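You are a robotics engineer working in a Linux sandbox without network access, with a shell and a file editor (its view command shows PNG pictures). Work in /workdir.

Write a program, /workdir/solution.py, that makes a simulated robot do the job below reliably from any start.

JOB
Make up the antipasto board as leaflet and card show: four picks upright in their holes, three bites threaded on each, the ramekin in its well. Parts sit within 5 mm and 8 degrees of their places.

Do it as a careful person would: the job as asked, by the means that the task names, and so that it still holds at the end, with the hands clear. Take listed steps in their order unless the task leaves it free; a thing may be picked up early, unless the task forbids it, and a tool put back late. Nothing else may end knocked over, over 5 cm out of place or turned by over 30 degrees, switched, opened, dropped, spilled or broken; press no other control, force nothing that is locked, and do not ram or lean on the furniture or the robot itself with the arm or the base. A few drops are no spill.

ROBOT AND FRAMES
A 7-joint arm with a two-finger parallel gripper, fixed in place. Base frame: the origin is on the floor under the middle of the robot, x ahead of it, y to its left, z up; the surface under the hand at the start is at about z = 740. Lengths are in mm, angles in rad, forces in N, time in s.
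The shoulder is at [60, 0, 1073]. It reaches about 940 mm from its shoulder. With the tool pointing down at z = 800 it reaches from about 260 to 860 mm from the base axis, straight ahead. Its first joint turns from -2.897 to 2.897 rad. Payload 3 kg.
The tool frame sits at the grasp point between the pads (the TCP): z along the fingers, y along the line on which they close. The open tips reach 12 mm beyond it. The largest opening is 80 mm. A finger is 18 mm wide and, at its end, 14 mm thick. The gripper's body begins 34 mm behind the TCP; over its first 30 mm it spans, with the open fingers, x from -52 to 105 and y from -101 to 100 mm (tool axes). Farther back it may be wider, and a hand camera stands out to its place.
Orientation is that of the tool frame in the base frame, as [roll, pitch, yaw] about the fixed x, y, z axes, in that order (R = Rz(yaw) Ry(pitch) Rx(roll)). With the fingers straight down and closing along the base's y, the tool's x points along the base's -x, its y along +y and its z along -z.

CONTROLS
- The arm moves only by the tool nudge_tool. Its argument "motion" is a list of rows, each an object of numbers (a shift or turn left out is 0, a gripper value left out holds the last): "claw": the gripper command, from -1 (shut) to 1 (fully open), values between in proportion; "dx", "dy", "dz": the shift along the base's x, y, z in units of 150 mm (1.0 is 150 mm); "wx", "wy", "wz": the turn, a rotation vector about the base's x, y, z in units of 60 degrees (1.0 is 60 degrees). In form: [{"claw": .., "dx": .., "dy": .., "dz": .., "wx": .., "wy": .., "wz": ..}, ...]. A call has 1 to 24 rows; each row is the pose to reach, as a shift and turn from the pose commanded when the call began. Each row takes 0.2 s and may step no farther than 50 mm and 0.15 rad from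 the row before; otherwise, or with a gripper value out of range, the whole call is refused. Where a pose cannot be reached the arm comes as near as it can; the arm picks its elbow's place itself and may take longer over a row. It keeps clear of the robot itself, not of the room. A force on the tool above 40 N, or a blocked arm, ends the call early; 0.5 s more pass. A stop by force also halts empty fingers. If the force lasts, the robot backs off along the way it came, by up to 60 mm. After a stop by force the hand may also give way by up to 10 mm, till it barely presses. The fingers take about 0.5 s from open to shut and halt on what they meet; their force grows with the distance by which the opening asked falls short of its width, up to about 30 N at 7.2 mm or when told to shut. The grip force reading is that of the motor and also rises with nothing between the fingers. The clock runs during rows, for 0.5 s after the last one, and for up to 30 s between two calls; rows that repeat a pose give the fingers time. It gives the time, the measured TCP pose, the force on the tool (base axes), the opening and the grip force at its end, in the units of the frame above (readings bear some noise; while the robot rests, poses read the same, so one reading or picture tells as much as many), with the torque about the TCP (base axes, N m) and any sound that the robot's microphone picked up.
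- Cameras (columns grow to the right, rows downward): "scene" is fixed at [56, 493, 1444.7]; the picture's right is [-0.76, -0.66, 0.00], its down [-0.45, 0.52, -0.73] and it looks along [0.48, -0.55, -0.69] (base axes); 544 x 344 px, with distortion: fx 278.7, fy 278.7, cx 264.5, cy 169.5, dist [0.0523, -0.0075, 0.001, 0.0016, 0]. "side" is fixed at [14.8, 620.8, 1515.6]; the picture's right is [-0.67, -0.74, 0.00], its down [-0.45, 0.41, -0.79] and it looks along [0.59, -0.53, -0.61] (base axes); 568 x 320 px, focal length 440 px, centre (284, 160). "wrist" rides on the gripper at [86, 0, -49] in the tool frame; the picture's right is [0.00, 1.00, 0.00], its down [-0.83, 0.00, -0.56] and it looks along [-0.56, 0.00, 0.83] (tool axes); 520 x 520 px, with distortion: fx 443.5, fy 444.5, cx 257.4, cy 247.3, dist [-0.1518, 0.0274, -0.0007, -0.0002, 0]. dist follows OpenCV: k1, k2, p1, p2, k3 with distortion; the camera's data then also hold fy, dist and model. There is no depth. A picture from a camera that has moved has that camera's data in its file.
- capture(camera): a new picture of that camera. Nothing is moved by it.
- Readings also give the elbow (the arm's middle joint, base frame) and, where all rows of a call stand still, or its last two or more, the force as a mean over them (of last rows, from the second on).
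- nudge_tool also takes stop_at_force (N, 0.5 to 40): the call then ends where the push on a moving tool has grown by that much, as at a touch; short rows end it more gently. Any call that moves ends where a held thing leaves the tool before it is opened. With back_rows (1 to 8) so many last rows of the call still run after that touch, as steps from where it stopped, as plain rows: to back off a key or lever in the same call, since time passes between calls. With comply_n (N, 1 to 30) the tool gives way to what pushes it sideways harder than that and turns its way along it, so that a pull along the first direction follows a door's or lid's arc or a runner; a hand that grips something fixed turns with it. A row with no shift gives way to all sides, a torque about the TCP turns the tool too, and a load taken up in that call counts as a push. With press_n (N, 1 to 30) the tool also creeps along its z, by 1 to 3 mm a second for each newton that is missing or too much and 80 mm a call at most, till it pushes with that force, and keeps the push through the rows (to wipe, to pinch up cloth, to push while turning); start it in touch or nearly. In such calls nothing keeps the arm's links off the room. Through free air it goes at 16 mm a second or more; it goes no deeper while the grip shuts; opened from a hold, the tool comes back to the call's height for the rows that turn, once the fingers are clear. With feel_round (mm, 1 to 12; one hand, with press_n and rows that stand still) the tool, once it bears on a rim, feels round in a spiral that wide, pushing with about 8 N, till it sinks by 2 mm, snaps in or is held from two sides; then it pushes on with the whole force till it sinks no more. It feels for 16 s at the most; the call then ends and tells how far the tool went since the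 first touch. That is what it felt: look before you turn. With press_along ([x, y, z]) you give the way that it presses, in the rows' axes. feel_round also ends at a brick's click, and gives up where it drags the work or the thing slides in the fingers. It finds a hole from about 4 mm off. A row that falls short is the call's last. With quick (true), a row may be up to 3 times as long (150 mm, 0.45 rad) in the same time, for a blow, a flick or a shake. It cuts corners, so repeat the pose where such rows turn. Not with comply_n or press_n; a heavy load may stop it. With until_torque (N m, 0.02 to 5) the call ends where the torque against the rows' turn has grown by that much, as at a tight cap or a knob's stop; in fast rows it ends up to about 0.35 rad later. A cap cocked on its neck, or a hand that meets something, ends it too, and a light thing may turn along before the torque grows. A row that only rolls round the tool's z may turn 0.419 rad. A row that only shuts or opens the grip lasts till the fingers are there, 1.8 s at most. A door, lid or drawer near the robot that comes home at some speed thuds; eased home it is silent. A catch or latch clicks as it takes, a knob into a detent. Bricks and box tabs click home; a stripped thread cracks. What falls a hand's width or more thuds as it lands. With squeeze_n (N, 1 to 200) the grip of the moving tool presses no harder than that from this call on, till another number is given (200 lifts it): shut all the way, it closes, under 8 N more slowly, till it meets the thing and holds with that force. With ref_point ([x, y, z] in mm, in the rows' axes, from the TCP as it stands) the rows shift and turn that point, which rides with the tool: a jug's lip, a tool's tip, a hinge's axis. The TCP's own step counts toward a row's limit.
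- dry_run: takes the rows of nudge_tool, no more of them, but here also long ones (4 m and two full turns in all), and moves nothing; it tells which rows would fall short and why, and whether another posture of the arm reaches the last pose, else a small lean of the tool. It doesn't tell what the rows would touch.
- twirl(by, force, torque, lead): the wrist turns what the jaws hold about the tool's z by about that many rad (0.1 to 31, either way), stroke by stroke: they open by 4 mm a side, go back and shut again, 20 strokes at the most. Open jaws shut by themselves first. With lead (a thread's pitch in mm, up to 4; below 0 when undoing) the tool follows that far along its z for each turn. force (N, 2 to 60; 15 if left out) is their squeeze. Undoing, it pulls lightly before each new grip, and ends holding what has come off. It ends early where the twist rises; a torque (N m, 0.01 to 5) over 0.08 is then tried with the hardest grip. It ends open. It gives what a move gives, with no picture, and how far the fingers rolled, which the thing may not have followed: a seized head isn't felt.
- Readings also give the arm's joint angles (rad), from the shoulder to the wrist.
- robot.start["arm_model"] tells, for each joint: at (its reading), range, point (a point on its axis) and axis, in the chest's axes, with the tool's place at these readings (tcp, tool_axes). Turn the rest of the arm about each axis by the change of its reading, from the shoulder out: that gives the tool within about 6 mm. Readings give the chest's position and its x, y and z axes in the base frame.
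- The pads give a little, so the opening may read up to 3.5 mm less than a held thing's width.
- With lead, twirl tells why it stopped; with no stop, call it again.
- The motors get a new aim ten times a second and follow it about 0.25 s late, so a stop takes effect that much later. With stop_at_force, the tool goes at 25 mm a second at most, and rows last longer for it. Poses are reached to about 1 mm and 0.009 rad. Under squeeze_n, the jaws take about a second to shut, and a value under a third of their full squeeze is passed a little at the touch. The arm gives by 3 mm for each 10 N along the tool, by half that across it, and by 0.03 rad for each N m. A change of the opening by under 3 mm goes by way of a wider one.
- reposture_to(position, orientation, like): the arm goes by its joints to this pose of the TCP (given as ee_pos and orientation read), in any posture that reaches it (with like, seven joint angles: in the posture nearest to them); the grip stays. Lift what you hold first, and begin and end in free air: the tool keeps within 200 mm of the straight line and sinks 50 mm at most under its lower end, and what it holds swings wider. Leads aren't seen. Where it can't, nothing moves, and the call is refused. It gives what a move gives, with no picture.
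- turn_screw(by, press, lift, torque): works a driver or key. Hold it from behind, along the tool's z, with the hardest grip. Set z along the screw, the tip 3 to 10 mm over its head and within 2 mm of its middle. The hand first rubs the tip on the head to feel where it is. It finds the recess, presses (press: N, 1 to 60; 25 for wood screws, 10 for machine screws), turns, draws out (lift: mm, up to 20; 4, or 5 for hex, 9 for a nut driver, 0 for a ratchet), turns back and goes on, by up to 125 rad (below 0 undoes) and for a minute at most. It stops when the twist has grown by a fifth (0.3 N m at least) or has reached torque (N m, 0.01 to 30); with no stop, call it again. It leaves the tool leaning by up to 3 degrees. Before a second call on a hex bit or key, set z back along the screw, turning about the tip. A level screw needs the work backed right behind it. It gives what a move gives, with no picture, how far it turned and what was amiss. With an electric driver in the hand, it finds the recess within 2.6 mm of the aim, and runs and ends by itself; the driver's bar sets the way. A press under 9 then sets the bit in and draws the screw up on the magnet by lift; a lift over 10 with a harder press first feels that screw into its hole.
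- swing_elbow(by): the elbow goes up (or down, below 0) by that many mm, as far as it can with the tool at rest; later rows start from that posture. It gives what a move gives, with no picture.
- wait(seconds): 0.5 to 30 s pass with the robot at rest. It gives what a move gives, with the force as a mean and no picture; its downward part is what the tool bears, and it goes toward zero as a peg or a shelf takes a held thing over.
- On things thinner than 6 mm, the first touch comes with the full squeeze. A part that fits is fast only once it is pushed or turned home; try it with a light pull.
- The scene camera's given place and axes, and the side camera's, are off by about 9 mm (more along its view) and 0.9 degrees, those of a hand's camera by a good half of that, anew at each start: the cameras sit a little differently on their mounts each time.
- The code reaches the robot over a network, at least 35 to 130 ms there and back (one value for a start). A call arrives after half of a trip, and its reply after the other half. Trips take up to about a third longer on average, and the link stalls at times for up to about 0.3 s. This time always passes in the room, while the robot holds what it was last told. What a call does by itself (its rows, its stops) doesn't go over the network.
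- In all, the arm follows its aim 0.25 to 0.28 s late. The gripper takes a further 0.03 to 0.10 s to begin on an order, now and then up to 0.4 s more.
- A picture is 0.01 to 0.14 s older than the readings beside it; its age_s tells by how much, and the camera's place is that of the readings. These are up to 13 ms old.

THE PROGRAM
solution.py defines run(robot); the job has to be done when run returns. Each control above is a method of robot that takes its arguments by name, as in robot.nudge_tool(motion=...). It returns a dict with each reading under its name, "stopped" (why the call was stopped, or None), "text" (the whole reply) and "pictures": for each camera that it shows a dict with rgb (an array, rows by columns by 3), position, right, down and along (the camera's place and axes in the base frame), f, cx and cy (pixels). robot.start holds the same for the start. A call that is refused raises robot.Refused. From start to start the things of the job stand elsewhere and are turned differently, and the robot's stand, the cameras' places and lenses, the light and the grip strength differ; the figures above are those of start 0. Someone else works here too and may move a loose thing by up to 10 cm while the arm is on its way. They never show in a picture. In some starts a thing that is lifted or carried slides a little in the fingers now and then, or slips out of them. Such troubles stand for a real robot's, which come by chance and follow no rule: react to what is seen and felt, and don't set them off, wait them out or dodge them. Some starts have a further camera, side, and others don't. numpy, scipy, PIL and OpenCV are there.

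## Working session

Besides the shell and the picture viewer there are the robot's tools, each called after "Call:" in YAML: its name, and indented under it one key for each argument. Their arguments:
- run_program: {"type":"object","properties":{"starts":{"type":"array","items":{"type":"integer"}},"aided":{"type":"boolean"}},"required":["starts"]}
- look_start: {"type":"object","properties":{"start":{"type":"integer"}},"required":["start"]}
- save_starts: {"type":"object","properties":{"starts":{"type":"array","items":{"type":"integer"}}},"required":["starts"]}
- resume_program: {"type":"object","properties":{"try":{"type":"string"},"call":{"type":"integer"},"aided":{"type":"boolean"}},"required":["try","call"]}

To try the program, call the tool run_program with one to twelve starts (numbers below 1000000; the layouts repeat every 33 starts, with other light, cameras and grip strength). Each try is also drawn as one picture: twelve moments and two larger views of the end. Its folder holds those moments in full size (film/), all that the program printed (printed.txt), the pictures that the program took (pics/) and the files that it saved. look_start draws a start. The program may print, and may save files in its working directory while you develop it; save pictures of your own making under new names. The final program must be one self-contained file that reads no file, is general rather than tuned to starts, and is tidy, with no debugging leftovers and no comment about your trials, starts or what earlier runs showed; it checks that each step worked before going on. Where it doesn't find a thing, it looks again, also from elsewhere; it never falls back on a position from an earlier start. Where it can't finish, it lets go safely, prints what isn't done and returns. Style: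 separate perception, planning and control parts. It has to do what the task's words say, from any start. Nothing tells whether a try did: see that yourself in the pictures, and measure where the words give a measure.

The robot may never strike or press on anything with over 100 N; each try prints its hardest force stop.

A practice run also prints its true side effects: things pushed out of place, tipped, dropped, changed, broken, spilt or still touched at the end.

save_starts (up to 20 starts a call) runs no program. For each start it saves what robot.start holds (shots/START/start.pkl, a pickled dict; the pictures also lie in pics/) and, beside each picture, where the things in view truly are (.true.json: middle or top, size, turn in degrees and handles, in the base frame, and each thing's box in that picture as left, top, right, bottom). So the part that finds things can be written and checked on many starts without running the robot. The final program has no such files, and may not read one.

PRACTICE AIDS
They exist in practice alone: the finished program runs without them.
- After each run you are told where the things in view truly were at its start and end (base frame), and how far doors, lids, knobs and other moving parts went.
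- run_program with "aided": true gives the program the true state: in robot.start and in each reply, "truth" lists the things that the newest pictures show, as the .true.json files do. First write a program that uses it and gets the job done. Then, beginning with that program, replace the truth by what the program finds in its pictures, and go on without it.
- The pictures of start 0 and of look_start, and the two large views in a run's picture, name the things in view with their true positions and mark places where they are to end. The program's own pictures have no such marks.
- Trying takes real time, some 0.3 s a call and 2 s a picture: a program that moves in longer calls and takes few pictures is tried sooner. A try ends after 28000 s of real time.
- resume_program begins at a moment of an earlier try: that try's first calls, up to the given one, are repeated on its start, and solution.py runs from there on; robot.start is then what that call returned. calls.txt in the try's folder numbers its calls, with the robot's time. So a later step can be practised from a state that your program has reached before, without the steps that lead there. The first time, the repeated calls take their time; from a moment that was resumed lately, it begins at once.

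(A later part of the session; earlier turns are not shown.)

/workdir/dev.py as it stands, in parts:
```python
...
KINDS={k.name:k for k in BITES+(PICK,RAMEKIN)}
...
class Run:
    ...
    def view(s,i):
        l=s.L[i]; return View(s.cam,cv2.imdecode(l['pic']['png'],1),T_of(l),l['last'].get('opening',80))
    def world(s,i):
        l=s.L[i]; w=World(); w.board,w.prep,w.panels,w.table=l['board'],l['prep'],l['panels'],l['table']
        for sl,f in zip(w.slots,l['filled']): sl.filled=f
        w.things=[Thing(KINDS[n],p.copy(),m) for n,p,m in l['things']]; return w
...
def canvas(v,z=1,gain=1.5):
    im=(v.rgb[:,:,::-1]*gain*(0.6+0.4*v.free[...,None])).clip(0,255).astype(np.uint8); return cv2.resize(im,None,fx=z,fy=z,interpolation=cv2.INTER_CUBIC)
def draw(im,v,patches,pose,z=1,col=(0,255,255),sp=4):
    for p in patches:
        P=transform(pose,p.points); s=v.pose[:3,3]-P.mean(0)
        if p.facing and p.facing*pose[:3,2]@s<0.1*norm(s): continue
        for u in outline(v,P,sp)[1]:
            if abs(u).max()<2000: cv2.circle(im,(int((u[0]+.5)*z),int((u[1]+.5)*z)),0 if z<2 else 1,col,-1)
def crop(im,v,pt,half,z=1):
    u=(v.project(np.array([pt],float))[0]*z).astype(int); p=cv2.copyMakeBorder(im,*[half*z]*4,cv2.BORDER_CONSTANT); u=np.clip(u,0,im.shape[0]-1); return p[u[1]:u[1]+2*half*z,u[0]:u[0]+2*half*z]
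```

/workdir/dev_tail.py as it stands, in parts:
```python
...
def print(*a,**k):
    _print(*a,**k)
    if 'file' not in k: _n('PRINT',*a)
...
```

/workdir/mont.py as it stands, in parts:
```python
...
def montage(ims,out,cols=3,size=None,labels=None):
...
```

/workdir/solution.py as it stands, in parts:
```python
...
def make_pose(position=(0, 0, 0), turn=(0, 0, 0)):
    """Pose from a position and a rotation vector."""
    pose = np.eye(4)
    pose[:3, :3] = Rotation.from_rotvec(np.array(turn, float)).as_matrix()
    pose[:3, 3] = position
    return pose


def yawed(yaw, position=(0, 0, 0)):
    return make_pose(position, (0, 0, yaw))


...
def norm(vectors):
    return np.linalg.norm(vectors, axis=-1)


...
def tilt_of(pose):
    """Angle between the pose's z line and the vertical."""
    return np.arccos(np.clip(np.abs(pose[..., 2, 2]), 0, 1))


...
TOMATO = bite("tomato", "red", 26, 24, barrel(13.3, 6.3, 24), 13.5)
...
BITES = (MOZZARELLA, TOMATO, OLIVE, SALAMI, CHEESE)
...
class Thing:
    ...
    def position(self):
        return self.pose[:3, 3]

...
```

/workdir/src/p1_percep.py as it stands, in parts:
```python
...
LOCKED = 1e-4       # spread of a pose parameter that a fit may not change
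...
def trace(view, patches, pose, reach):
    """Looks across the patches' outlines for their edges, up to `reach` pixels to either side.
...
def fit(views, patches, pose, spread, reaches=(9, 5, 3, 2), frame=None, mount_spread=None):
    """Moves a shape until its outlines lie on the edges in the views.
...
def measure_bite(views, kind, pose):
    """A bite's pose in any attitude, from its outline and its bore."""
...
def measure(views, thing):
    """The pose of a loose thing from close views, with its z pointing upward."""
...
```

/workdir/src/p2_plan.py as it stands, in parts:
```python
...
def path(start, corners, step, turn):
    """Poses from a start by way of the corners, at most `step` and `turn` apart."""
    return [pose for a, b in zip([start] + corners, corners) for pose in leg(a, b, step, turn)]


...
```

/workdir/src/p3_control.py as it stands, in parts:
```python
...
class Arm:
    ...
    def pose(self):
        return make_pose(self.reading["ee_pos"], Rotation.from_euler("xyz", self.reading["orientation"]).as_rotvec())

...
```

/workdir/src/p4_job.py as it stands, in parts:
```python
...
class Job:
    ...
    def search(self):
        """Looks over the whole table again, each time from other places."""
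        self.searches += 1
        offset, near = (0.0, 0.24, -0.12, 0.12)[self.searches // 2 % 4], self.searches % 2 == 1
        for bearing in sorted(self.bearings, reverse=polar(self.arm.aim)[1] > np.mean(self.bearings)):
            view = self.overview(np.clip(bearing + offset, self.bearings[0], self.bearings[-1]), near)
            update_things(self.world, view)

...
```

```bash
cd /workdir; cat src/p0_model.py | sed -n 95,267p
```

```text
                     for sx, sy, z, a in product((-1, 1), (-1, 1), (bottom, top), angles)])


@dataclass(eq=False)
class Patch:
    """A convex piece of one colour. A hole shows only from the side that `facing` (z, +-1) names."""
    points: np.ndarray
    colour: str
    facing: int = 0


@dataclass(eq=False)
class Kind:
    """A sort of loose thing, with its middle at the origin and its axis along z."""
    name: str
    colour: str
    width: float
    height: float
    patches: list
    balls: np.ndarray           # spheres (x, y, z, radius) that cover it
    squeeze: float = 15.0
    square: bool = False


def bite(name, colour, width, height, body, bulk, square=False):
    bores = [Patch(revolved([(BORE_RADIUS, side * height / 2)]), "hole", side) for side in (1, -1)]
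    return Kind(name, colour, width, height, [Patch(body, colour)] + bores, np.array([[0, 0, 0, bulk]]), square=square)


BORE_RADIUS = 3.7
MOZZARELLA = bite("mozzarella", "white", 28, 25, barrel(14.4, 7.4, 25), 14.5)
TOMATO = bite("tomato", "red", 26, 24, barrel(13.3, 6.3, 24), 13.5)
OLIVE = bite("olive", "green", 20, 25, barrel(10.2, 6.1, 25), 12.0)
SALAMI = bite("salami", "red", 32, 16, barrel(15.8, 14.8, 16), 17.0)
CHEESE = bite("cheese", "yellow", 20, 20, slab(20, 20, -10, 10), 14.5, square=True)
BITES = (MOZZARELLA, TOMATO, OLIVE, SALAMI, CHEESE)

FOOT_LENGTH, FOOT_RADIUS = 32.0, 5.0
PICK = Kind("pick", "red", 3, 125,
            [Patch(revolved([(3.6, -62.5), (FOOT_RADIUS, -59.5), (FOOT_RADIUS, -30.5)]), "red"),
             Patch(revolved([(1.5, -30.5), (1.5, 54), (0.4, 62.5)]), "wood")],
            np.array([[0, 0, z, 5.5 if z < -30 else 2.5] for z in np.linspace(-58, 60.5, 21)]), squeeze=200.0)
RAMEKIN = Kind("ramekin", "blue", 52, 34, [Patch(revolved([(22.5, -17), (25.3, -13.5), (26, 17)]), "blue")],
               np.array([[*point, 9.5] for point in revolved([(17.5, -9), (17.5, 10)])[::3]]), squeeze=200.0)

# What the card shows on each pick, bottom bite first, from the far end of the board to the well.
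RECIPE = ((MOZZARELLA, TOMATO, OLIVE), (SALAMI, CHEESE, OLIVE)) * 2

TABLE_Z = 740.0
ROBOT_RADIUS = 280.0

# Furniture has its origin in the middle of its top face. The board's x points to the well.
BOARD_SIZE = np.array([320.0, 120.0, 32.0])
HOLE_X, HOLE_RADIUS, HOLE_DEPTH = (-125.0, -67.0, -9.0, 49.0), 5.3, 18.0
WELL_X, WELL_RADIUS, WELL_DEPTH = 114.6, 27.5, 20.0
BOARD_BODY = Patch(slab(*BOARD_SIZE[:2], -BOARD_SIZE[2], 0, corner=14), "wood")
BOARD_HOLES = [Patch(revolved([(HOLE_RADIUS, 0)], x), "hole", 1) for x in HOLE_X]
BOARD_WELL = Patch(revolved([(WELL_RADIUS, 0)], WELL_X), "rim", 1)
BOARD_OPENINGS = BOARD_HOLES + [BOARD_WELL]

PREP_SIZE = np.array([230.0, 185.0, 10.0])
PREP_BODY = Patch(slab(*PREP_SIZE[:2], -PREP_SIZE[2], 0), "blue")

# The pick stand, as one block round each of its sockets.
SOCKET_SIZE, SOCKET_DEPTH = np.array([54.0, 54.0, 22.0]), 12.0


def stands_in_socket(kind, pose):
    return kind is PICK and not is_lying(pose)


# Leaflet and card are tents. Their origin is the middle of the front foot; x points behind them.
PANEL_SIZES, PANEL_LEAN = ((420.0, 297.0), (260.0, 184.0)), 0.436


def panel_face(width, length):
    back, top = length * np.sin(PANEL_LEAN), length * np.cos(PANEL_LEAN)
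    grid = product(np.linspace(0, 1, 12), np.linspace(-width / 2, width / 2, 12))
    return np.array([(share * back, y, share * top) for share, y in grid])


# The hand as boxes (lowest corner, highest corner) in the tool frame.
HAND_BODY = np.array([
    [(-21, -101, -100), (21, 101, -34)],    # palm
    [(-52, -24, -100), (-20, 24, -44)],     # lug on its back
    [(20, -15, -110), (70, 15, -68)],       # camera bracket
    [(66, -16, -92), (108, 16, -48)],       # camera
    [(-46, -46, -160), (46, 46, -98)],      # flange
], float)
FINGER_REACH = 12.0


def finger_boxes(opening):
    half = opening / 2
    right = np.array([[(-9, half, -9), (9, half + 16, FINGER_REACH)], [(-10.5, half + 6, -34), (10.5, half + 27, -9)]])
    left = np.sort(right * [1, -1, 1], axis=1)
    return np.concatenate([right, left])


def box_corners(box):
    return np.array(list(product(*np.transpose(box))))


@dataclass(eq=False)
class Thing:
    """A loose thing that has been seen, and how often it has since been looked for in vain."""
    kind: Kind
    pose: np.ndarray
    missed: int = 0
    failures: int = 0
    tried: list = field(default_factory=list)       # tool poses of grasps that came to nothing

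    @property
    def position(self):
        return self.pose[:3, 3]

    @property
    def middle(self):
        """The middle of its coloured part."""
        points = self.kind.patches[0].points
        return transform(self.pose, (points.min(axis=0) + points.max(axis=0))[None] / 2)[0]


@dataclass(eq=False)
class Slot:
    """A place in the finished board. Its pose is in the board's frame."""
    kind: Kind
    pose: np.ndarray
    label: str
    filled: bool = False


def leaflet_steps():
    """The places to fill, step by step: picks, bottom bites, middle bites, olives, ramekin."""
    pick_z = PICK.height / 2 - HOLE_DEPTH
    steps = [[Slot(PICK, make_pose((x, 0, pick_z)), f"pick {i + 1}") for i, x in enumerate(HOLE_X)]]
    for level in range(3):
        steps.append([])
        for i, (x, stack) in enumerate(zip(HOLE_X, RECIPE)):
            z = FOOT_LENGTH - HOLE_DEPTH + sum(kind.height for kind in stack[:level]) + stack[level].height / 2
            steps[-1].append(Slot(stack[level], make_pose((x, 0, z)), f"{stack[level].name} on pick {i + 1}"))
    return steps + [[Slot(RAMEKIN, make_pose((WELL_X, 0, RAMEKIN.height / 2 - WELL_DEPTH)), "ramekin in its well")]]


@dataclass(eq=False)
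class World:
    """What is known of the table."""
    steps: list = field(default_factory=leaflet_steps)
    table: np.ndarray = None                        # outline
    board: np.ndarray = None
    prep: np.ndarray = None
    panels: list = field(default_factory=list)      # (pose, size)
    sockets: list = field(default_factory=list)     # where picks have stood in the stand
    things: list = field(default_factory=list)

    @property
    def slots(self):
        return [slot for step in self.steps for slot in step]

    def placed(self):
        return [Thing(slot.kind, self.board @ slot.pose) for slot in self.slots if slot.filled]

    def table_margin(self, position):
        """How far a point lies within the table's edge and outside the robot's own foot."""
        within_edge = cv2.pointPolygonTest(self.table, tuple(map(float, position[:2])), True)
        return min(within_edge, norm(position[:2]) - ROBOT_RADIUS)

    def support_z(self, position):
        """Height of the surface under a point."""
        for pose, size in ((self.board, BOARD_SIZE), (self.prep, PREP_SIZE)):
            if pose is not None and np.all(np.abs(transform(inverse(pose), position[None])[0, :2]) < size[:2] / 2):
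                return pose[2, 3]
        return TABLE_Z
```

```bash
cd /workdir; grep -n "^def \|^class " src/p1_percep.py; sed -n '/^def resting_poses\|^def measure(/,$p' src/p1_percep.py | head -190
```

```text
11:class Camera:
40:class View:
91:def chroma(rgb):
97:def grey_balance(rgb):
107:def ramp(values, zero, one):
111:def likeness(colour, rgb):
128:def edge_gate(colour, inside, outside):
143:def outline(view, points, spacing):
161:def trace(view, patches, pose, reach):
195:class Fit:
209:def fit(views, patches, pose, spread, reaches=(9, 5, 3, 2), frame=None, mount_spread=None):
259:def ground_map(views, z, feature):
272:def best_match(ground, areas, yaws, allowed=None):
288:def level_spread(shift, yaw):
292:def find_slab(views, body, size):
305:def find_board(views):
314:def greyness(rgb):
318:def paperness(view):
326:def table_goes_on(view, points):
334:def find_table(views):
343:def find_panels(views, board):
367:def calibrate(views, overviews, board):
382:def blob_radius(kind):
387:def resting_pose(view, pixel, height, world):
393:def fit_outline(view, kind, pose):
399:def pick_at(view, pixel, world):
420:def disc(size):
424:def prominence(values, size):
429:def colour_mask(view, colour, scale, ground):
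447:def open_ground(view, world):
458:def spot_things(view, world):
485:def name_blob(view, colour, pixel, radius, distance):
498:def confirm_blob(view, kind, pixel, world):
509:def update_things(world, view):
526:def in_full_view(view, kind, pose):
532:def bore_axes(view, kind, centre):
552:def measure_bite(views, kind, pose):
565:def measure(views, thing):
582:def above(patch, z):
587:def visible_patches(kind, pose):
593:def board_patches(world):
601:def measure_held(view, kind, held, spread):
616:def measure_tip(views, board, slot):
625:def colour_share(view, kind, pose):
634:def sits_in_place(view, kind, place):
643:def board_is_still_there(view, world):
def measure(views, thing):
    """The pose of a loose thing from close views, with its z pointing upward."""
    kind = thing.kind
    if kind not in BITES:
        spread = (5, 5, 5, 0.1, 0.1, 0.1) if is_lying(thing.pose) else (6, 6, 0.5, 0.01, 0.01, LOCKED)
        return fit(views, visible_patches(kind, thing.pose), thing.pose, spread, (14, 8, 4, 2, 2))
    best = measure_bite(views, kind, thing.pose)
    if best.pose[2, 2] < 0:
        best.pose = best.pose @ make_pose(turn=(np.pi, 0, 0))
    if tilt_of(best.pose) < 0.15:
        upright = yawed(np.arctan2(best.pose[1, 0], best.pose[0, 0]), best.pose[:3, 3])
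        level = fit(views, kind.patches, upright, (2, 2, 2, LOCKED, LOCKED, 0.1 if kind.square else LOCKED), (3, 2))
        if level.hits > 0.9 * best.hits:
            return level
    return best


def above(patch, z):
    """The part of a patch over a height."""
    return Patch(np.maximum(patch.points, (-np.inf, -np.inf, z)), patch.colour)


def visible_patches(kind, pose):
    """The patches of a loose thing; for a standing pick, without the end that its socket hides."""
    sunk = SOCKET_DEPTH - kind.height / 2
    return [above(patch, sunk) for patch in kind.patches] if stands_in_socket(kind, pose) else kind.patches


def board_patches(world):
    """What shows of the board as it stands: its body, its empty holes and the stems in the others."""
    picks, ramekin = world.steps[0], world.steps[-1][0]
    holes = [Patch(transform(slot.pose, PICK.patches[1].points), "wood") if slot.filled else hole
             for slot, hole in zip(picks, BOARD_HOLES)]
    return [BOARD_BODY] + holes + ([] if ramekin.filled else [BOARD_WELL])


def measure_held(view, kind, held, spread):
    """Pose of the held thing, given how far it may have moved sideways, down and about the pads' axis."""
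    across, down, swing = spread
    pads = view.tool @ make_pose(turn=(0, np.arctan2(-view.tool[2, 0], -view.tool[2, 2]), 0))
    pivot = pads @ make_pose(transform(inverse(pads), (view.tool @ held)[None, :3, 3])[0] * (kind in BITES))
    turns = np.arange(-3, 4) * swing if swing > 0.1 else [0.0]
    slides = np.arange(0, min(kind.height / 2, 30), 6.0) if down > 2 else [0.0]
    leeway, fits = (across, LOCKED, down, 0.004, min(swing, 0.15), LOCKED), []
    for turn, slide in product(turns, slides):
        start = pivot @ make_pose(slide * UP, (0, turn, 0)) @ inverse(pivot) @ view.tool @ held
        result = fit([view], kind.patches, start, leeway, (20, 10, 5, 3, 2), pivot)
        fits.append((result.merit - 3 * abs(turn) - 0.5 * slide, result))
    return max(fits, key=lambda pair: pair[0])[1]


def measure_tip(views, board, slot):
    """How far the tip of a bite's pick stands from over its hole, as a shift in base axes."""
    hole = board @ make_pose((slot.pose[0, 3], 0, -HOLE_DEPTH))
    pick = hole @ make_pose(PICK.height / 2 * UP)
    bare = above(PICK.patches[1], slot.pose[2, 3] + HOLE_DEPTH - PICK.height / 2)
    result = fit(views, [bare], pick, (0.3, 0.3, LOCKED, 0.015, 0.015, LOCKED), (14, 7, 4, 2), hole)
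    return (result.pose - pick)[:3] @ (0, 0, PICK.height / 2, 1) * (1, 1, 0) * (result.share > 0.3)


def colour_share(view, kind, pose):
    """How much of the place where a thing should be shows its colour; 0 if the view misses that place."""
    inner = view.cover(transform(pose, 0.8 * kind.patches[0].points))
    if np.count_nonzero(inner & view.free) < 0.5 * np.count_nonzero(inner) + 1:
        return 0.0
    smooth = cv2.GaussianBlur(view.rgb, (0, 0), view.scale_at(pose[:3, 3]))
    return float(likeness(kind.colour, smooth[inner & view.free]).mean())


def sits_in_place(view, kind, place):
    """Whether a view shows a thing in its place on the board."""
    if kind in BITES:
        return colour_share(view, kind, place) > 0.55
    showing = above(kind.patches[0], (HOLE_DEPTH if kind is PICK else WELL_DEPTH) - kind.height / 2)
    result = fit([view], [showing], place, (1.0, 1.0, 2.0, 0.01, 0.01, LOCKED), (8, 4, 2))
    return result.share > 0.4 and norm((result.pose - place)[:3, 3]) < 4


def board_is_still_there(view, world):
    result = fit([view], board_patches(world), world.board, level_spread(3, 0.02), (8, 4, 2))
    return result.tried < 60 or result.share > 0.25 and norm((result.pose - world.board)[:3, 3]) < 3
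```

```bash
cd /workdir; sed -n '/^def bore_axes/,/^def measure(/p' src/p1_percep.py; sed -n '/^def outline/,/^def ground_map/p' src/p1_percep.py; cat > t65b.py <<'E'
from dev import *
R=Run('019_start65')
ims=[]
w=R.world(58); th=min([t for t in w.things if t.kind is TOMATO],key=lambda t:norm(t.position-(452,-238,752)))
V=[R.view(i) for i in (57,58)]
r=measure(V,th); print(r.pose,r.share,np.degrees(tilt_of(r.pose)))
for i in (57,58,59,60,61,62):
    v=R.view(i); z=4; im=canvas(v,z)
    pt=(452,-238,752) if i<61 else (v.tool@make_pose((0,0,2)))[:3,3]
    if i<60: draw(im,v,TOMATO.patches,r.pose,z)
    ims.append(crop(im,v,pt,70,z))
montage(ims,3)
E
python3 t65b.py; cat mont.py
```

```text
def bore_axes(view, kind, centre):
    """Axes that the two darkest spots on a bite would stand for."""
    scale = view.scale_at(centre)
    grey = np.log(cv2.GaussianBlur(view.rgb.max(axis=2), (0, 0), 1.0 * scale) + 10)
    dips = cv2.morphologyEx(grey, cv2.MORPH_BLACKHAT, disc(int(10 * scale) | 1))
    rows, columns = np.indices(grey.shape)
    middle = view.project(centre[None])[0]
    dips[np.hypot(columns - middle[0], rows - middle[1]) > 0.97 * kind.height / 2 * scale] = 0
    axes = []
    for _ in range(2):
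        row, column = np.unravel_index(np.argmax(dips), dips.shape)
        if dips[row, column] < 0.08:
            break
        dips[np.hypot(columns - column, rows - row) < 5 * scale] = 0
        ray, offset = view.ray((column, row)), view.pose[:3, 3] - centre
        aside = offset - ray * (offset @ ray)
        axes.append(aside - ray * np.sqrt(max((kind.height / 2) ** 2 - aside @ aside, 0)))
    return axes


def measure_bite(views, kind, pose):
    """A bite's pose in any attitude, from its outline and its bore."""
    spins = (0, np.pi / 6, np.pi / 3) if kind.square else (0,)
    rough = [fit(views, kind.patches[:1], pose @ yawed(spin), (6, 6, 6, LOCKED, LOCKED, LOCKED), (12, 6, 3))
             for spin in spins]
    centre = max(rough, key=lambda f: f.merit).pose[:3, 3]
    axes = [UP] + [axis for view in views for axis in bore_axes(view, kind, centre)]
    starts = [along_axis(centre, axis, spin) for axis in axes for spin in spins]
    starts += [along_axis(centre, (np.cos(a), np.sin(a), 0)) for a in np.arange(6) * np.pi / 6]
    spread = (2, 2, 2, 0.2, 0.2, 0.3 if kind.square else LOCKED)
    return max((fit(views, kind.patches, start, spread, (5, 3, 2, 2)) for start in starts), key=lambda f: f.merit)


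def measure(views, thing):
def outline(view, points, spacing):
    """Points evenly spaced round the silhouette of a convex body, their pixels and outward normals."""
    local = transform(inverse(view.pose), points)
    points, local = points[local[:, 2] > 5], local[local[:, 2] > 5]
    if len(points) < 3:
        return np.zeros((0, 3)), np.zeros((0, 2)), np.zeros((0, 2))
    flat = local[:, :2] / local[:, 2:] * view.camera.focal
    ring = cv2.convexHull(flat.astype(np.float32), returnPoints=False).ravel()
    ring = np.append(ring, ring[0])
    run = np.append(0, np.cumsum(norm(np.diff(flat[ring], axis=0))))
    marks = np.linspace(0, run[-1], int(np.clip(run[-1] / spacing, 12, 600)), endpoint=False)
    spots, ahead = (np.column_stack([np.interp(at, run, axis) for axis in points[ring].T])
                    for at in (marks, marks + 0.3))
    pixels = view.project(spots)
    tangents = view.project(ahead) - pixels
    return spots, pixels, tangents[:, ::-1] * [1, -1] / (norm(tangents)[:, None] + 1e-9)


def trace(view, patches, pose, reach):
    """Looks across the patches' outlines for their edges, up to `reach` pixels to either side.

    Gives rows of: point on the thing (3), edge pixel (2), normal (2), strength and 1 for a hole's edge.
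    """
    found = [np.zeros((0, 9))]
    offsets = np.arange(-reach - 2.5, reach + 2.6, 0.5)
    for patch in patches:
        points = transform(pose, patch.points)
        sight = view.pose[:3, 3] - points.mean(axis=0)
        if patch.facing and patch.facing * pose[:3, 2] @ sight < 0.3 * norm(sight):
            continue
        spots, pixels, normals = outline(view, points, 2.0 if patch.colour == "hole" else 4.0)
        seen = view.shows(pixels + 2 * normals) & view.shows(pixels - 2 * normals)
        if not seen.any():
            continue
        spots, pixels, normals = spots[seen], pixels[seen], normals[seen]
        across = pixels[:, None] + normals[:, None] * offsets[:, None]
        profile = view.sample(view.rgb, across)
        step = norm(profile[:, 7:-3] - profile[:, 3:-7]) / (norm(profile).mean(axis=1, keepdims=True) + 15)
        gate = edge_gate(patch.colour, profile[:, :-10], profile[:, 10:]) * view.shows(across[:, 5:-5])
        nearness = np.exp(-0.5 * (offsets[5:-5] / (reach + 2)) ** 2)
        best = np.argmax(step * gate * nearness, axis=1).clip(1, step.shape[1] - 2)
        rows = np.arange(len(best))
        before, peak, after = (step[rows, best + i] for i in (-1, 0, 1))
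        fine = np.clip((after - before) / np.maximum(4 * peak - 2 * before - 2 * after, 1e-6), -1, 1)
        edge = pixels + normals * (offsets[5:-5][best] + 0.5 * fine)[:, None]
        strength = gate[rows, best] * ramp(peak, 0.03, 0.14)
        of_hole = np.full(len(best), patch.facing != 0)
        found.append(np.column_stack([transform(inverse(pose), spots), edge, normals, strength, of_hole]))
    return np.concatenate(found)


@dataclass(eq=False)
class Fit:
    pose: np.ndarray
    hits: float         # outline points that met their edge
    tried: int          # outline points that were in view

    @property
    def share(self):
        return self.hits / max(self.tried, 12)

    @property
    def merit(self):
        return self.hits - 0.4 * self.tried


def fit(views, patches, pose, spread, reaches=(9, 5, 3, 2), frame=None, mount_spread=None):
    """Moves a shape until its outlines lie on the edges in the views.

    `spread` is the expected error of the pose along and about the axes of `frame` (the pose itself
    if left out). With `mount_spread` the camera's mount is corrected in the same fit. Blur makes
    bodies and holes look a little wider or narrower than they are, so that is fitted too.
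    """
    camera = views[0].camera
    frame = pose if frame is None else frame
    in_frame, mount = inverse(frame) @ pose, camera.mount
    spread = np.array([*spread, *(mount_spread or ()), EDGE_SPREAD, 2 * EDGE_SPREAD], float)
    loose = np.flatnonzero(spread > LOCKED)
    change = np.zeros(len(spread))

    def pose_at(x):
        return frame @ make_pose(x[:3], x[3:6]) @ in_frame

    def mount_at(x):
        return mount @ make_pose(x[6:9], x[9:12]) if mount_spread else mount

    def misfit(x, edges):
        shape, eye, gaps = pose_at(x), mount_at(x), []
        for view, rows in zip(views, edges):
            pixels = camera.project(transform(inverse(view.tool @ eye) @ shape, rows[:, :3]))
            gaps.append(((pixels - rows[:, 3:5]) * rows[:, 5:7]).sum(axis=1) + np.where(rows[:, 8], x[-1], x[-2]))
        return np.concatenate(gaps)

    for reach in reaches:
        edges = [trace(view, patches, pose_at(change), reach) for view in views]
        strength = np.concatenate(edges)[:, 7]
        errors = misfit(change, edges)
        probes = change + 1e-4 * np.eye(len(spread))[loose]
        slopes = np.column_stack([(misfit(probe, edges) - errors) / 1e-4 for probe in probes])
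        step = np.zeros(len(loose))
        for scale in (reach, reach / 2, reach / 3, reach / 3):
            weighted = slopes.T * strength / (1 + ((errors + slopes @ step) / scale) ** 2) / (0.6 + reach / 4) ** 2
            prior = spread[loose] ** -2
            step = -np.linalg.solve(weighted @ slopes + np.diag(prior), weighted @ errors + prior * change[loose])
        change[loose] += step
        errors = errors + slopes @ step
        camera.mount = mount_at(change)
    return Fit(pose_at(change), float(strength @ np.exp(-0.5 * (errors / 1.2) ** 2)), len(errors))


# ---- the furniture: boards, leaflet and card

MAP_CELL, MAP_REACH = 4.0, 1100.0
MAP_POINTS = np.dstack(np.meshgrid(np.arange(-300, MAP_REACH, MAP_CELL), np.arange(-MAP_REACH, MAP_REACH, MAP_CELL)))


def ground_map(views, z, feature):
[[   0.98    0.     -0.2   451.84]
 [   0.      1.      0.02 -238.34]
 [   0.2    -0.02    0.98  752.89]
 [   0.      0.      0.      1.  ]] 0.797789960677563 11.542169512571416
import sys,pickle,cv2,numpy as np
def montage(ims,out,cols=3,size=None,labels=None):
    h=max(i.shape[0] for i in ims); w=max(i.shape[1] for i in ims)
    o=[]
    for k,i in enumerate(ims):
        c=np.zeros((h,w,3),np.uint8); c[:i.shape[0],:i.shape[1]]=i
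        if size: c=cv2.resize(c,(size,int(size*h/w)),interpolation=cv2.INTER_AREA if size<w else cv2.INTER_CUBIC)
        cv2.putText(c,str(labels[k] if labels else k),(4,20),0,0.6,(0,255,255),2); o.append(c)
    while len(o)%cols: o.append(np.zeros_like(o[0]))
    cv2.imwrite(out,np.vstack([np.hstack(o[r:r+cols]) for r in range(0,len(o),cols)]))
if __name__=='__main__':
    L=pickle.load(open(sys.argv[1]+'/log.pkl','rb'))
    idx=eval(sys.argv[2]) if len(sys.argv)>2 and sys.argv[2]!='all' else range(len(L))
    montage([L[i]['pic']['rgb'][:,:,::-1] for i in idx],'v/m.png',int(sys.argv[3]) if len(sys.argv)>3 else 4,int(sys.argv[4]) if len(sys.argv)>4 else None,[f"{i} {L[i]['tag']}" for i in idx])Traceback (most recent call last):
  File "/workdir/t65b.py", line 12, in <module>
    montage(ims,3)
    ~~~~~~~^^^^^^^
  File "/workdir/mont.py", line 10, in montage
    cv2.imwrite(out,np.vstack([np.hstack(o[r:r+cols]) for r in range(0,len(o),cols)]))
    ~~~~~~~~~~~^^^^^^^^^^^^^^^^^^^^^^^^^^^^^^^^^^^^^^^^^^^^^^^^^^^^^^^^^^^^^^^^^^^^^^^
cv2.error: OpenCV(4.12.0) :-1: error: (-5:Bad argument) in function 'imwrite'
> Overload resolution failed:
>  - Expected 'filename' to be a str or path-like object
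>  - Expected 'filename' to be a str or path-like object
```

```bash
cd /workdir; sed -i "s#montage(ims,3)#montage(ims,'v/m.png',3,480)#" t65b.py; python3 t65b.py
```

```text
[[   0.98    0.     -0.2   451.84]
 [   0.      1.      0.02 -238.34]
 [   0.2    -0.02    0.98  752.89]
 [   0.      0.      0.      1.  ]] 0.797789960677563 11.542169512571416
```

View /workdir/v/m.png

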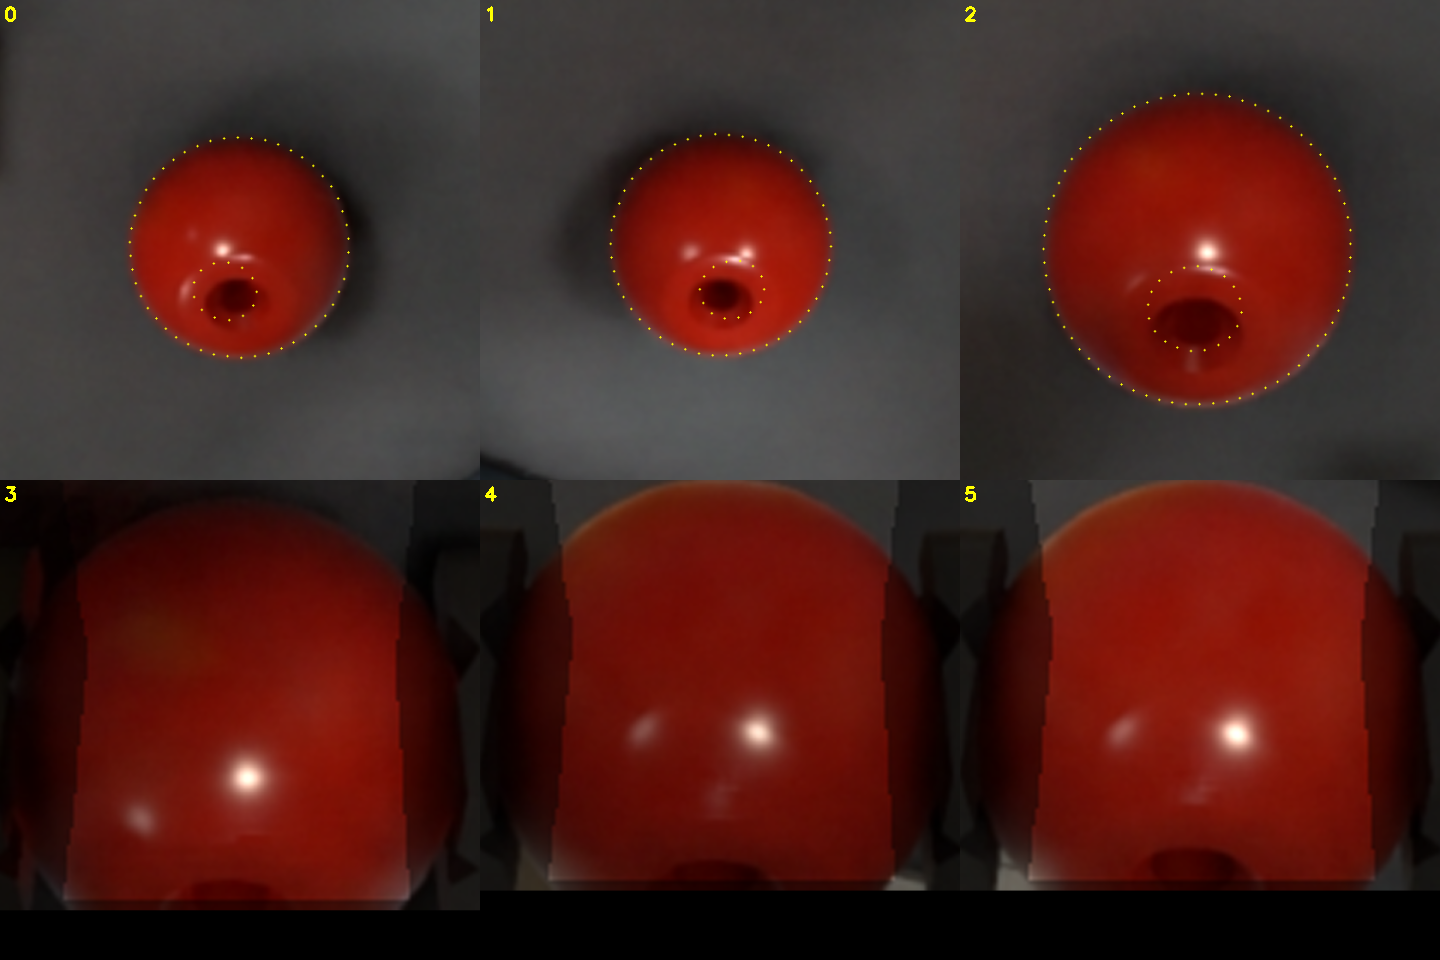

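```bash
cd /workdir; sed -n '/^def likeness/,/^def outline/p' src/p1_percep.py; cat > mine.py <<'E'
import re,glob,sys,collections
rows=[]
for f in sorted(sum([glob.glob(f'runs/{p}_*/trace.txt') for p in sys.argv[1:]],[])):
    L=open(f).read().split('\n'); kind=None; mt=None
    for i,l in enumerate(L):
        m=re.search(r'measure (\w+) \[.*\] tilt (\d+) share (\S+)',l)
        if m: kind,mt,sh=m.group(1),int(m.group(2)),m.group(3)
        m=re.search(r'pic (\d+) hover<put_in TRUE held \[(.*)\] tilt (\d+)',l)
        if m:
            t=int(m.group(3)); t=min(t,180-t)
            h=[float(x) for x in m.group(2).split()]
            n=re.search(r'now \[(.*?)\]',L[i+1]); e=None
            if n:
                g=[float(x) for x in n.group(1).split()]; e=[round(a-b,1) for a,b in zip(g,h)]
            rows.append((f.split('/')[1],m.group(1),kind,mt,t,e,L[i+1].split('share')[-1]))
print(len(rows))
print(collections.Counter((r[2],min(r[4],6)) for r in rows))
for r in rows:
    if '019_start65' in r[0] and int(r[1])>62: continue
    if r[4]>=4 or (r[5] and (max(map(abs,r[5][:2]))>1.5 or abs(r[5][2])>2.4)): print(r)
E
python3 mine.py 015 017 018 019
```

```text
def likeness(colour, rgb):
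    """How much, from 0 to 1, white-balanced pixels look like a named colour."""
    red, blue = chroma(rgb)
    warmth = red / np.maximum(-blue, 0.05)
    if colour == "green":
        return ramp(-blue, 0.25, 0.55) * ramp(warmth, 0.06, -0.04)
    if colour == "yellow":
        return ramp(-blue, 0.3, 0.6) * ramp(warmth, -0.02, 0.08) * ramp(warmth, 0.38, 0.28)
    if colour == "wood":
        return ramp(-blue, 0.18, 0.36) * ramp(warmth, 0.12, 0.3) * ramp(warmth, 1.5, 1.0)
    if colour == "red":
        return ramp(red, 0.16, 0.38) * ramp(warmth, 1.1, 1.7) * ramp(blue, 0.15, 0.0)
    if colour == "blue":
        return ramp(-red, 0.06, 0.18) * ramp(blue, 0.02, 0.1)
    return ramp(np.abs(red - 0.03), 0.24, 0.12) * ramp(np.abs(blue + 0.1), 0.36, 0.2)


def edge_gate(colour, inside, outside):
    """How well the colours on both sides of a step suit the outline of a patch."""
    darker = (outside.sum(-1) - inside.sum(-1)) / (outside.sum(-1) + inside.sum(-1) + 15)
    if colour == "hole":
        return ramp(darker, 0.02, 0.12)
    if colour == "rim":
        return likeness("wood", outside) * ramp(darker, -0.1, 0.08)
    if colour == "white":
        alike = ramp(darker, -0.06, 0.0) * ramp(chroma(outside)[1] - chroma(inside)[1], 0.07, 0.02)
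        return likeness(colour, inside) * (1 - 0.8 * likeness(colour, outside) * alike)
    return likeness(colour, inside) * (1 - 0.75 * likeness(colour, outside))


# ---- fitting a shape to the edges in pictures

def outline(view, points, spacing):
620
Counter({('pick', 0): 139, ('olive', 0): 127, ('mozzarella', 0): 66, ('salami', 0): 63, ('cheese', 0): 61, ('tomato', 0): 55, ('ramekin', 0): 23, ('tomato', 6): 16, ('olive', 1): 12, ('ramekin', 1): 10, ('salami', 1): 8, ('tomato', 1): 8, ('cheese', 1): 8, ('mozzarella', 1): 6, ('pick', 1): 5, ('tomato', 2): 3, ('olive', 2): 2, ('cheese', 6): 2, ('olive', 6): 2, ('olive', 5): 1, ('ramekin', 4): 1, ('salami', 4): 1, ('mozzarella', 2): 1})
('015_start25', '84', 'cheese', 0, 0, [-2.1, 117.3, -102.7], ' 0.72/88')
('015_start25', '90', 'olive', 0, 0, [112.5, 179.6, -137.6], ' 0.64/100')
('015_start39', '78', 'cheese', 0, 0, [-116.7, -1.0, -101.8], ' 0.78/80')
('015_start39', '96', 'olive', 0, 0, [-56.6, -14.7, -83.7], ' 0.53/85')
('015_start39', '102', 'olive', 89, 2, [-3.0, 0.2, 2.3], ' 0.82/92')
('015_start40', '72', 'cheese', 0, 0, [-74.1, 512.8, -166.9], ' 0.69/89')
('015_start40', '84', 'cheese', 0, 0, [-1.7, 0.0, 0.8], ' 0.75/96')
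('015_start40', '90', 'olive', 0, 0, [-326.8, 220.2, -227.3], ' 0.44/103')
('015_start41', '62', 'tomato', 10, 10, [0.4, 0.0, -1.3], ' 0.95/34')
('015_start41', '68', 'cheese', 0, 0, [114.6, 442.3, -156.7], ' 0.99/25')
('015_start41', '74', 'tomato', 0, 1, [2.0, 0.1, -1.9], ' 0.78/34')
('015_start41', '92', 'olive', 0, 0, [-18.7, -57.3, -67.5], ' 0.54/29')
('015_start42', '66', 'tomato', 10, 10, [-0.4, -0.5, 0.1], ' 0.66/104')
('015_start42', '72', 'cheese', 0, 0, [-1.6, 0.1, 0.7], ' 0.64/83')
('015_start42', '84', 'cheese', 0, 0, [-116.2, -0.1, -103.4], ' 0.72/85')
('015_start42', '108', 'olive', 0, 0, [-65.0, -14.6, -62.6], ' 0.59/79')
('015_start42', '114', 'ramekin', 1, 0, [-1.9, -0.3, 0.3], ' 0.82/142')
('015_start43', '67', 'cheese', 0, 0, [282.4, 339.4, -115.7], ' 0.70/88')
('015_start43', '97', 'olive', 0, 0, [-42.0, -0.9, -92.5], ' 0.59/93')
('015_start44', '83', 'cheese', 0, 0, [-96.6, -1.5, -123.5], ' 0.67/94')
('015_start44', '95', 'olive', 0, 0, [-43.2, -15.1, -78.6], ' 0.57/92')
('015_start45', '61', 'tomato', 11, 11, [-0.5, 0.1, -0.1], ' 0.51/94')
('015_start45', '67', 'cheese', 22, 0, [14.8, 332.2, -159.6], ' 0.67/101')
('015_start45', '103', 'olive', 0, 0, [-16.8, 57.9, -67.7], ' 0.68/42')
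('015_start46', '62', 'tomato', 10, 11, [0.8, -0.3, -2.3], ' 0.42/110')
('015_start46', '68', 'cheese', 0, 0, [-312.2, 55.6, -41.8], ' 0.91/39')
('015_start46', '108', 'olive', 0, 0, [-13.4, 56.8, -70.4], ' 0.76/41')
('015_start47', '72', 'cheese', 0, 1, [-2.0, 0.4, 0.3], ' 0.87/56')
('015_start47', '84', 'cheese', 0, 0, [0.2, 115.8, -103.8], ' 0.80/65')
('015_start47', '90', 'olive', 0, 0, [169.7, 40.9, -114.0], ' 0.55/63')
('015_start48', '72', 'cheese', 0, 0, [-5.1, 320.0, -176.7], ' 0.69/70')
('015_start48', '90', 'tomato', 11, 11, [1.7, -0.4, -3.6], ' 0.42/44')
('015_start48', '108', 'olive', 0, 0, [-39.5, -15.7, -93.3], ' 0.27/22')
('015_start49', '67', 'cheese', 0, 0, [-546.4, 2.4, -24.4], ' 1.00/21')
('015_start49', '73', 'tomato', 10, 10, [-0.3, 0.2, -0.1], ' 0.49/58')
('015_start49', '79', 'cheese', 0, 0, [-1.8, 0.1, 0.2], ' 0.79/47')
('015_start49', '85', 'olive', 85, 5, [0.4, 0.3, 0.1], ' 0.63/81')
('015_start49', '103', 'olive', 0, 0, [62.3, 29.4, -61.0], ' 0.54/24')
('015_start49', '109', 'ramekin', 0, 4, [-0.4, -0.3, 1.6], ' 0.46/97')
('017_start52', '87', 'cheese', 0, 0, [272.7, 382.2, -163.1], ' 0.81/91')
('017_start53', '79', 'cheese', 0, 0, [1.5, 114.8, -102.4], ' 0.68/84')
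('017_start53', '103', 'olive', 0, 0, [-61.8, 28.4, -61.8], ' 0.73/26')
('017_start54', '67', 'cheese', 0, 0, [-1.6, -0.5, 0.7], ' 0.61/90')
('017_start54', '79', 'cheese', 0, 0, [71.2, -1.6, -138.7], ' 0.96/39')
('017_start54', '106', 'olive', 88, 0, [79.4, 55.5, -27.8], ' 0.62/104')
('017_start55', '67', 'cheese', 0, 0, [258.4, 191.9, -165.7], ' 0.65/84')
('017_start55', '88', 'olive', 0, 0, [120.7, 28.0, -165.6], ' 0.73/87')
('017_start56', '68', 'cheese', 0, 0, [-2.2, 0.5, 0.2], ' 0.99/21')
('017_start56', '80', 'cheese', 0, 0, [69.0, -2.4, -138.2], ' 0.99/22')
('017_start56', '86', 'olive', 0, 0, [-135.9, 174.6, -147.6], ' 0.81/22')
('017_start57', '67', 'cheese', 0, 0, [182.2, 306.9, -151.6], ' 0.57/89')
('017_start57', '79', 'cheese', 0, 0, [-1.6, -0.4, 0.4], ' 0.70/87')
('017_start57', '107', 'olive', 0, 0, [-8.2, -57.7, -69.0], ' 0.64/27')
('017_start58', '74', 'cheese', 0, 0, [4.5, 361.6, -154.3], ' 0.99/21')
('017_start58', '92', 'olive', 0, 0, [112.4, 179.7, -138.3], ' 0.46/23')
('017_start59', '61', 'salami', 25, 4, [0.1, 0.2, -0.2], ' 0.66/100')
('017_start59', '73', 'cheese', 0, 0, [-198.1, 265.4, -203.1], ' 0.64/99')
('017_start59', '85', 'cheese', 0, 1, [-1.8, 0.0, 1.5], ' 0.75/99')
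('017_start59', '91', 'olive', 0, 0, [-54.6, 127.4, -158.5], ' 0.36/25')
('017_start60', '70', 'cheese', 0, 1, [-1.8, 0.0, 0.6], ' 0.77/96')
('017_start60', '82', 'cheese', 0, 0, [-117.0, 0.4, -102.4], ' 0.68/97')
('017_start60', '88', 'olive', 0, 0, [46.9, 277.2, -159.7], ' 0.72/73')
('017_start61', '158', 'cheese', 0, 90, [-72.4, 148.8, -178.6], ' 0.76/89')
('017_start61', '186', 'olive', 0, 0, [-35.4, 28.5, -78.5], ' 0.59/93')
('017_start62', '64', 'tomato', 12, 12, [-0.3, 0.0, 0.3], ' 0.49/103')
('017_start62', '76', 'cheese', 0, 0, [1.2, 116.0, -102.8], ' 0.73/80')
('017_start62', '88', 'olive', 0, 0, [-128.8, 88.1, -149.8], ' 0.56/82')
('017_start63', '75', 'cheese', 0, 0, [-56.4, 355.0, -163.9], ' 0.67/80')
('017_start63', '99', 'olive', 0, 0, [28.9, 49.1, -70.7], ' 0.73/50')
('019_start61', '74', 'cheese', 0, 90, [-72.6, 149.1, -178.3], ' 0.73/85')
('019_start61', '105', 'olive', 0, 0, [-50.8, 27.2, -83.5], ' 0.66/87')
('019_start64', '75', 'cheese', 0, 0, [234.7, 151.2, -125.3], ' 0.46/83')
('019_start64', '81', 'tomato', 10, 10, [1.4, 0.2, -2.8], ' 0.51/64')
('019_start64', '90', 'cheese', 0, 0, [-1.8, 0.2, 0.7], ' 0.62/76')
('019_start64', '126', 'olive', 90, 0, [-61.0, -58.5, -34.9], ' 0.75/94')
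('019_start65', '61', 'tomato', 11, 12, [1.0, 0.3, -2.5], ' 0.39/44')
('019_start66', '71', 'cheese', 0, 0, [-1.6, 0.3, 0.6], ' 0.61/79')
('019_start66', '77', 'cheese', 0, 0, [-27.0, -116.5, -99.8], ' 0.75/43')
('019_start66', '110', 'olive', 0, 0, [1.4, 57.4, -81.9], ' 0.64/89')
('019_start67', '66', 'tomato', 11, 11, [-0.6, -0.3, -0.2], ' 0.36/121')
('019_start67', '84', 'cheese', 0, 0, [-116.3, 2.1, -102.3], ' 0.63/90')
('019_start67', '108', 'olive', 0, 0, [-50.3, -29.7, -70.2], ' 0.58/85')
('019_start68', '67', 'cheese', 0, 0, [162.6, 263.7, -129.4], ' 0.60/87')
('019_start68', '79', 'cheese', 0, 0, [-1.6, 0.1, -0.2], ' 0.65/78')
('019_start68', '91', 'olive', 0, 0, [13.8, -56.2, -70.7], ' 0.70/82')
('019_start69', '70', 'cheese', 0, 0, [-1.9, 0.4, 0.4], ' 0.69/90')
('019_start69', '87', 'cheese', 0, 0, [131.4, 1.1, -79.9], ' 0.70/106')
('019_start69', '111', 'olive', 0, 0, [61.9, 28.8, -60.9], ' 0.52/81')
('019_start70', '89', 'cheese', 0, 0, [33.4, 115.8, -95.7], ' 0.74/93')
('019_start70', '95', 'olive', 0, 0, [-12.9, 133.0, -162.8], ' 0.54/82')
('019_start71', '67', 'cheese', 0, 0, [43.1, 299.5, -157.4], ' 0.61/73')
('019_start71', '97', 'olive', 0, 0, [-61.6, 42.7, -69.7], ' 0.91/23')
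('019_start72', '66', 'cheese', 0, 0, [-1.7, -0.4, 0.9], ' 0.73/95')
('019_start72', '78', 'cheese', 0, 0, [-117.5, 0.7, -102.5], ' 0.68/90')
('019_start72', '96', 'olive', 0, 0, [-54.9, -16.0, -83.6], ' 0.50/90')
('019_start72', '102', 'olive', 89, 0, [-2.7, 0.4, 0.9], ' 0.83/105')
('019_start73', '67', 'cheese', 0, 0, [-77.0, 512.3, -165.7], ' 0.72/85')
('019_start73', '89', 'olive', 0, 0, [-326.9, 222.5, -226.4], ' 0.58/96')
('019_start85', '68', 'cheese', 0, 0, [273.6, 380.9, -165.4], ' 0.74/82')
('019_start85', '88', 'cheese', 90, 1, [-1.6, 0.0, 1.7], ' 0.55/98')
('019_start85', '100', 'olive', 0, 0, [10.7, 57.4, -69.8], ' 0.47/95')
```

```bash
cd /workdir; cat > t_tilt.py <<'E'
from dev import *
import os
NM={'mozzarella':'mozzarella ball','tomato':'cherry tomato','olive':'green olive','salami':'salami chunk','cheese':'cheese cube'}
out=[]
runs=sorted(os.path.basename(r) for p in('015','017','019') for r in glob.glob(f'runs/{p}_*'))[int(sys.argv[1])::2]
for run in runs:
    R=Run(run)
    for i in range(2,len(R.L)):
        if not R.L[i]['tag'].startswith('reach_round') or 'examine' not in R.L[i-2]['tag']: continue
        p=R.L[i]['p']; w=R.world(i)
        th=min(w.things,key=lambda t:norm(t.position[:2]-p[:2]))
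        if th.kind not in BITES: continue
        tt=[t for t in R.L[i]['truth']+R.L[i-1]['truth'] if t['name']==NM[th.kind.name] and norm(np.array(t['centre'])-th.position)<6]
        if not tt: continue
        true=min(tt[0]['tilt'],180-tt[0]['tilt'])
        if th.kind is not TOMATO and true<3 and tilt_of(th.pose)<0.01: continue
        V=[R.view(i-2),R.view(i-1)]
        out.append((run,i,th.kind.name,true,tt[0]['centre']))
pickle.dump(out,open(f'tilt_cases{sys.argv[1]}.pkl','wb')); print(len(out))
E
(python3 t_tilt.py 0 & python3 t_tilt.py 1; wait)
cat > t_tilt2.py <<'E'
from dev import *
cases=pickle.load(open(f'tilt_cases{sys.argv[1]}.pkl','rb')); R=None; name=None
for run,i,k,true,c in cases:
    if run!=name: R=Run(run); name=run
    kind=KINDS[k]; V=[R.view(i-2),R.view(i-1)]
    best=measure_bite(V,kind,make_pose(np.array(c)+1))
    if best.pose[2,2]<0: best.pose=best.pose@make_pose(turn=(np.pi,0,0))
    upright = yawed(np.arctan2(best.pose[1, 0], best.pose[0, 0]), best.pose[:3, 3])
    level = fit(V, kind.patches, upright, (2, 2, 2, LOCKED, LOCKED, 0.1 if kind.square else LOCKED), (3, 2))
    t=np.degrees(tilt_of(best.pose))
    if abs(t-true)>4 or 4<true<60: print(run,i,k,'true',true,'fit %.0f'%t,'ratio %.2f'%(level.hits/best.hits),'share %.2f'%best.share,flush=True)
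E
(python3 t_tilt2.py 0 > o0.txt & python3 t_tilt2.py 1 > o1.txt; wait); sort -k3,3 -k7,7n o0.txt o1.txt
```

```text
54
61
017_start53 65 cheese true 29 fit 27 ratio 0.38 share 0.87
017_start61 141 mozzarella true 0 fit 6 ratio 0.88 share 0.93
019_start65 227 olive true 90 fit 83 ratio 0.49 share 0.81
015_start49 83 olive true 90 fit 85 ratio 0.38 share 0.78
019_start65 233 olive true 90 fit 85 ratio 0.34 share 0.73
019_start65 276 olive true 90 fit 86 ratio 0.60 share 0.68
017_start59 54 salami true 22 fit 23 ratio 0.55 share 0.83
017_start59 59 salami true 23 fit 25 ratio 0.60 share 0.88
019_start70 41 salami true 25 fit 25 ratio 0.60 share 0.86
017_start54 53 salami true 27 fit 27 ratio 0.65 share 0.84
017_start55 53 salami true 27 fit 28 ratio 0.62 share 0.84
015_start45 53 salami true 30 fit 30 ratio 0.48 share 0.83
019_start85 60 tomato true 0 fit 4 ratio 1.07 share 0.79
019_start65 70 tomato true 0 fit 6 ratio 0.98 share 0.78
019_start64 63 tomato true 0 fit 7 ratio 0.99 share 0.79
015_start46 72 tomato true 0 fit 8 ratio 1.03 share 0.81
015_start40 64 tomato true 0 fit 9 ratio 0.97 share 0.85
015_start48 60 tomato true 0 fit 9 ratio 1.06 share 0.72
019_start65 106 tomato true 0 fit 9 ratio 0.99 share 0.79
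015_start42 64 tomato true 0 fit 10 ratio 1.02 share 0.80
015_start46 60 tomato true 0 fit 10 ratio 1.05 share 0.83
015_start47 64 tomato true 0 fit 10 ratio 1.03 share 0.81
015_start49 71 tomato true 0 fit 10 ratio 1.01 share 0.84
019_start64 79 tomato true 0 fit 10 ratio 1.01 share 0.80
015_start45 59 tomato true 0 fit 11 ratio 1.05 share 0.82
015_start48 88 tomato true 0 fit 11 ratio 1.03 share 0.73
019_start65 59 tomato true 0 fit 11 ratio 1.08 share 0.80
019_start67 64 tomato true 0 fit 11 ratio 1.07 share 0.81
015_start41 60 tomato true 0 fit 12 ratio 1.04 share 0.80
017_start62 62 tomato true 0 fit 12 ratio 1.03 share 0.73
019_start65 115 tomato true 0 fit 12 ratio 0.99 share 0.78
019_start65 163 tomato true 61 fit 68 ratio 0.97 share 0.91
019_start65 160 tomato true 90 fit 76 ratio 0.78 share 0.74
019_start66 85 tomato true 61 fit 80 ratio 1.05 share 0.85
019_start65 146 tomato true 90 fit 83 ratio 1.02 share 0.94
019_start65 136 tomato true 61 fit 88 ratio 1.03 share 0.94
```

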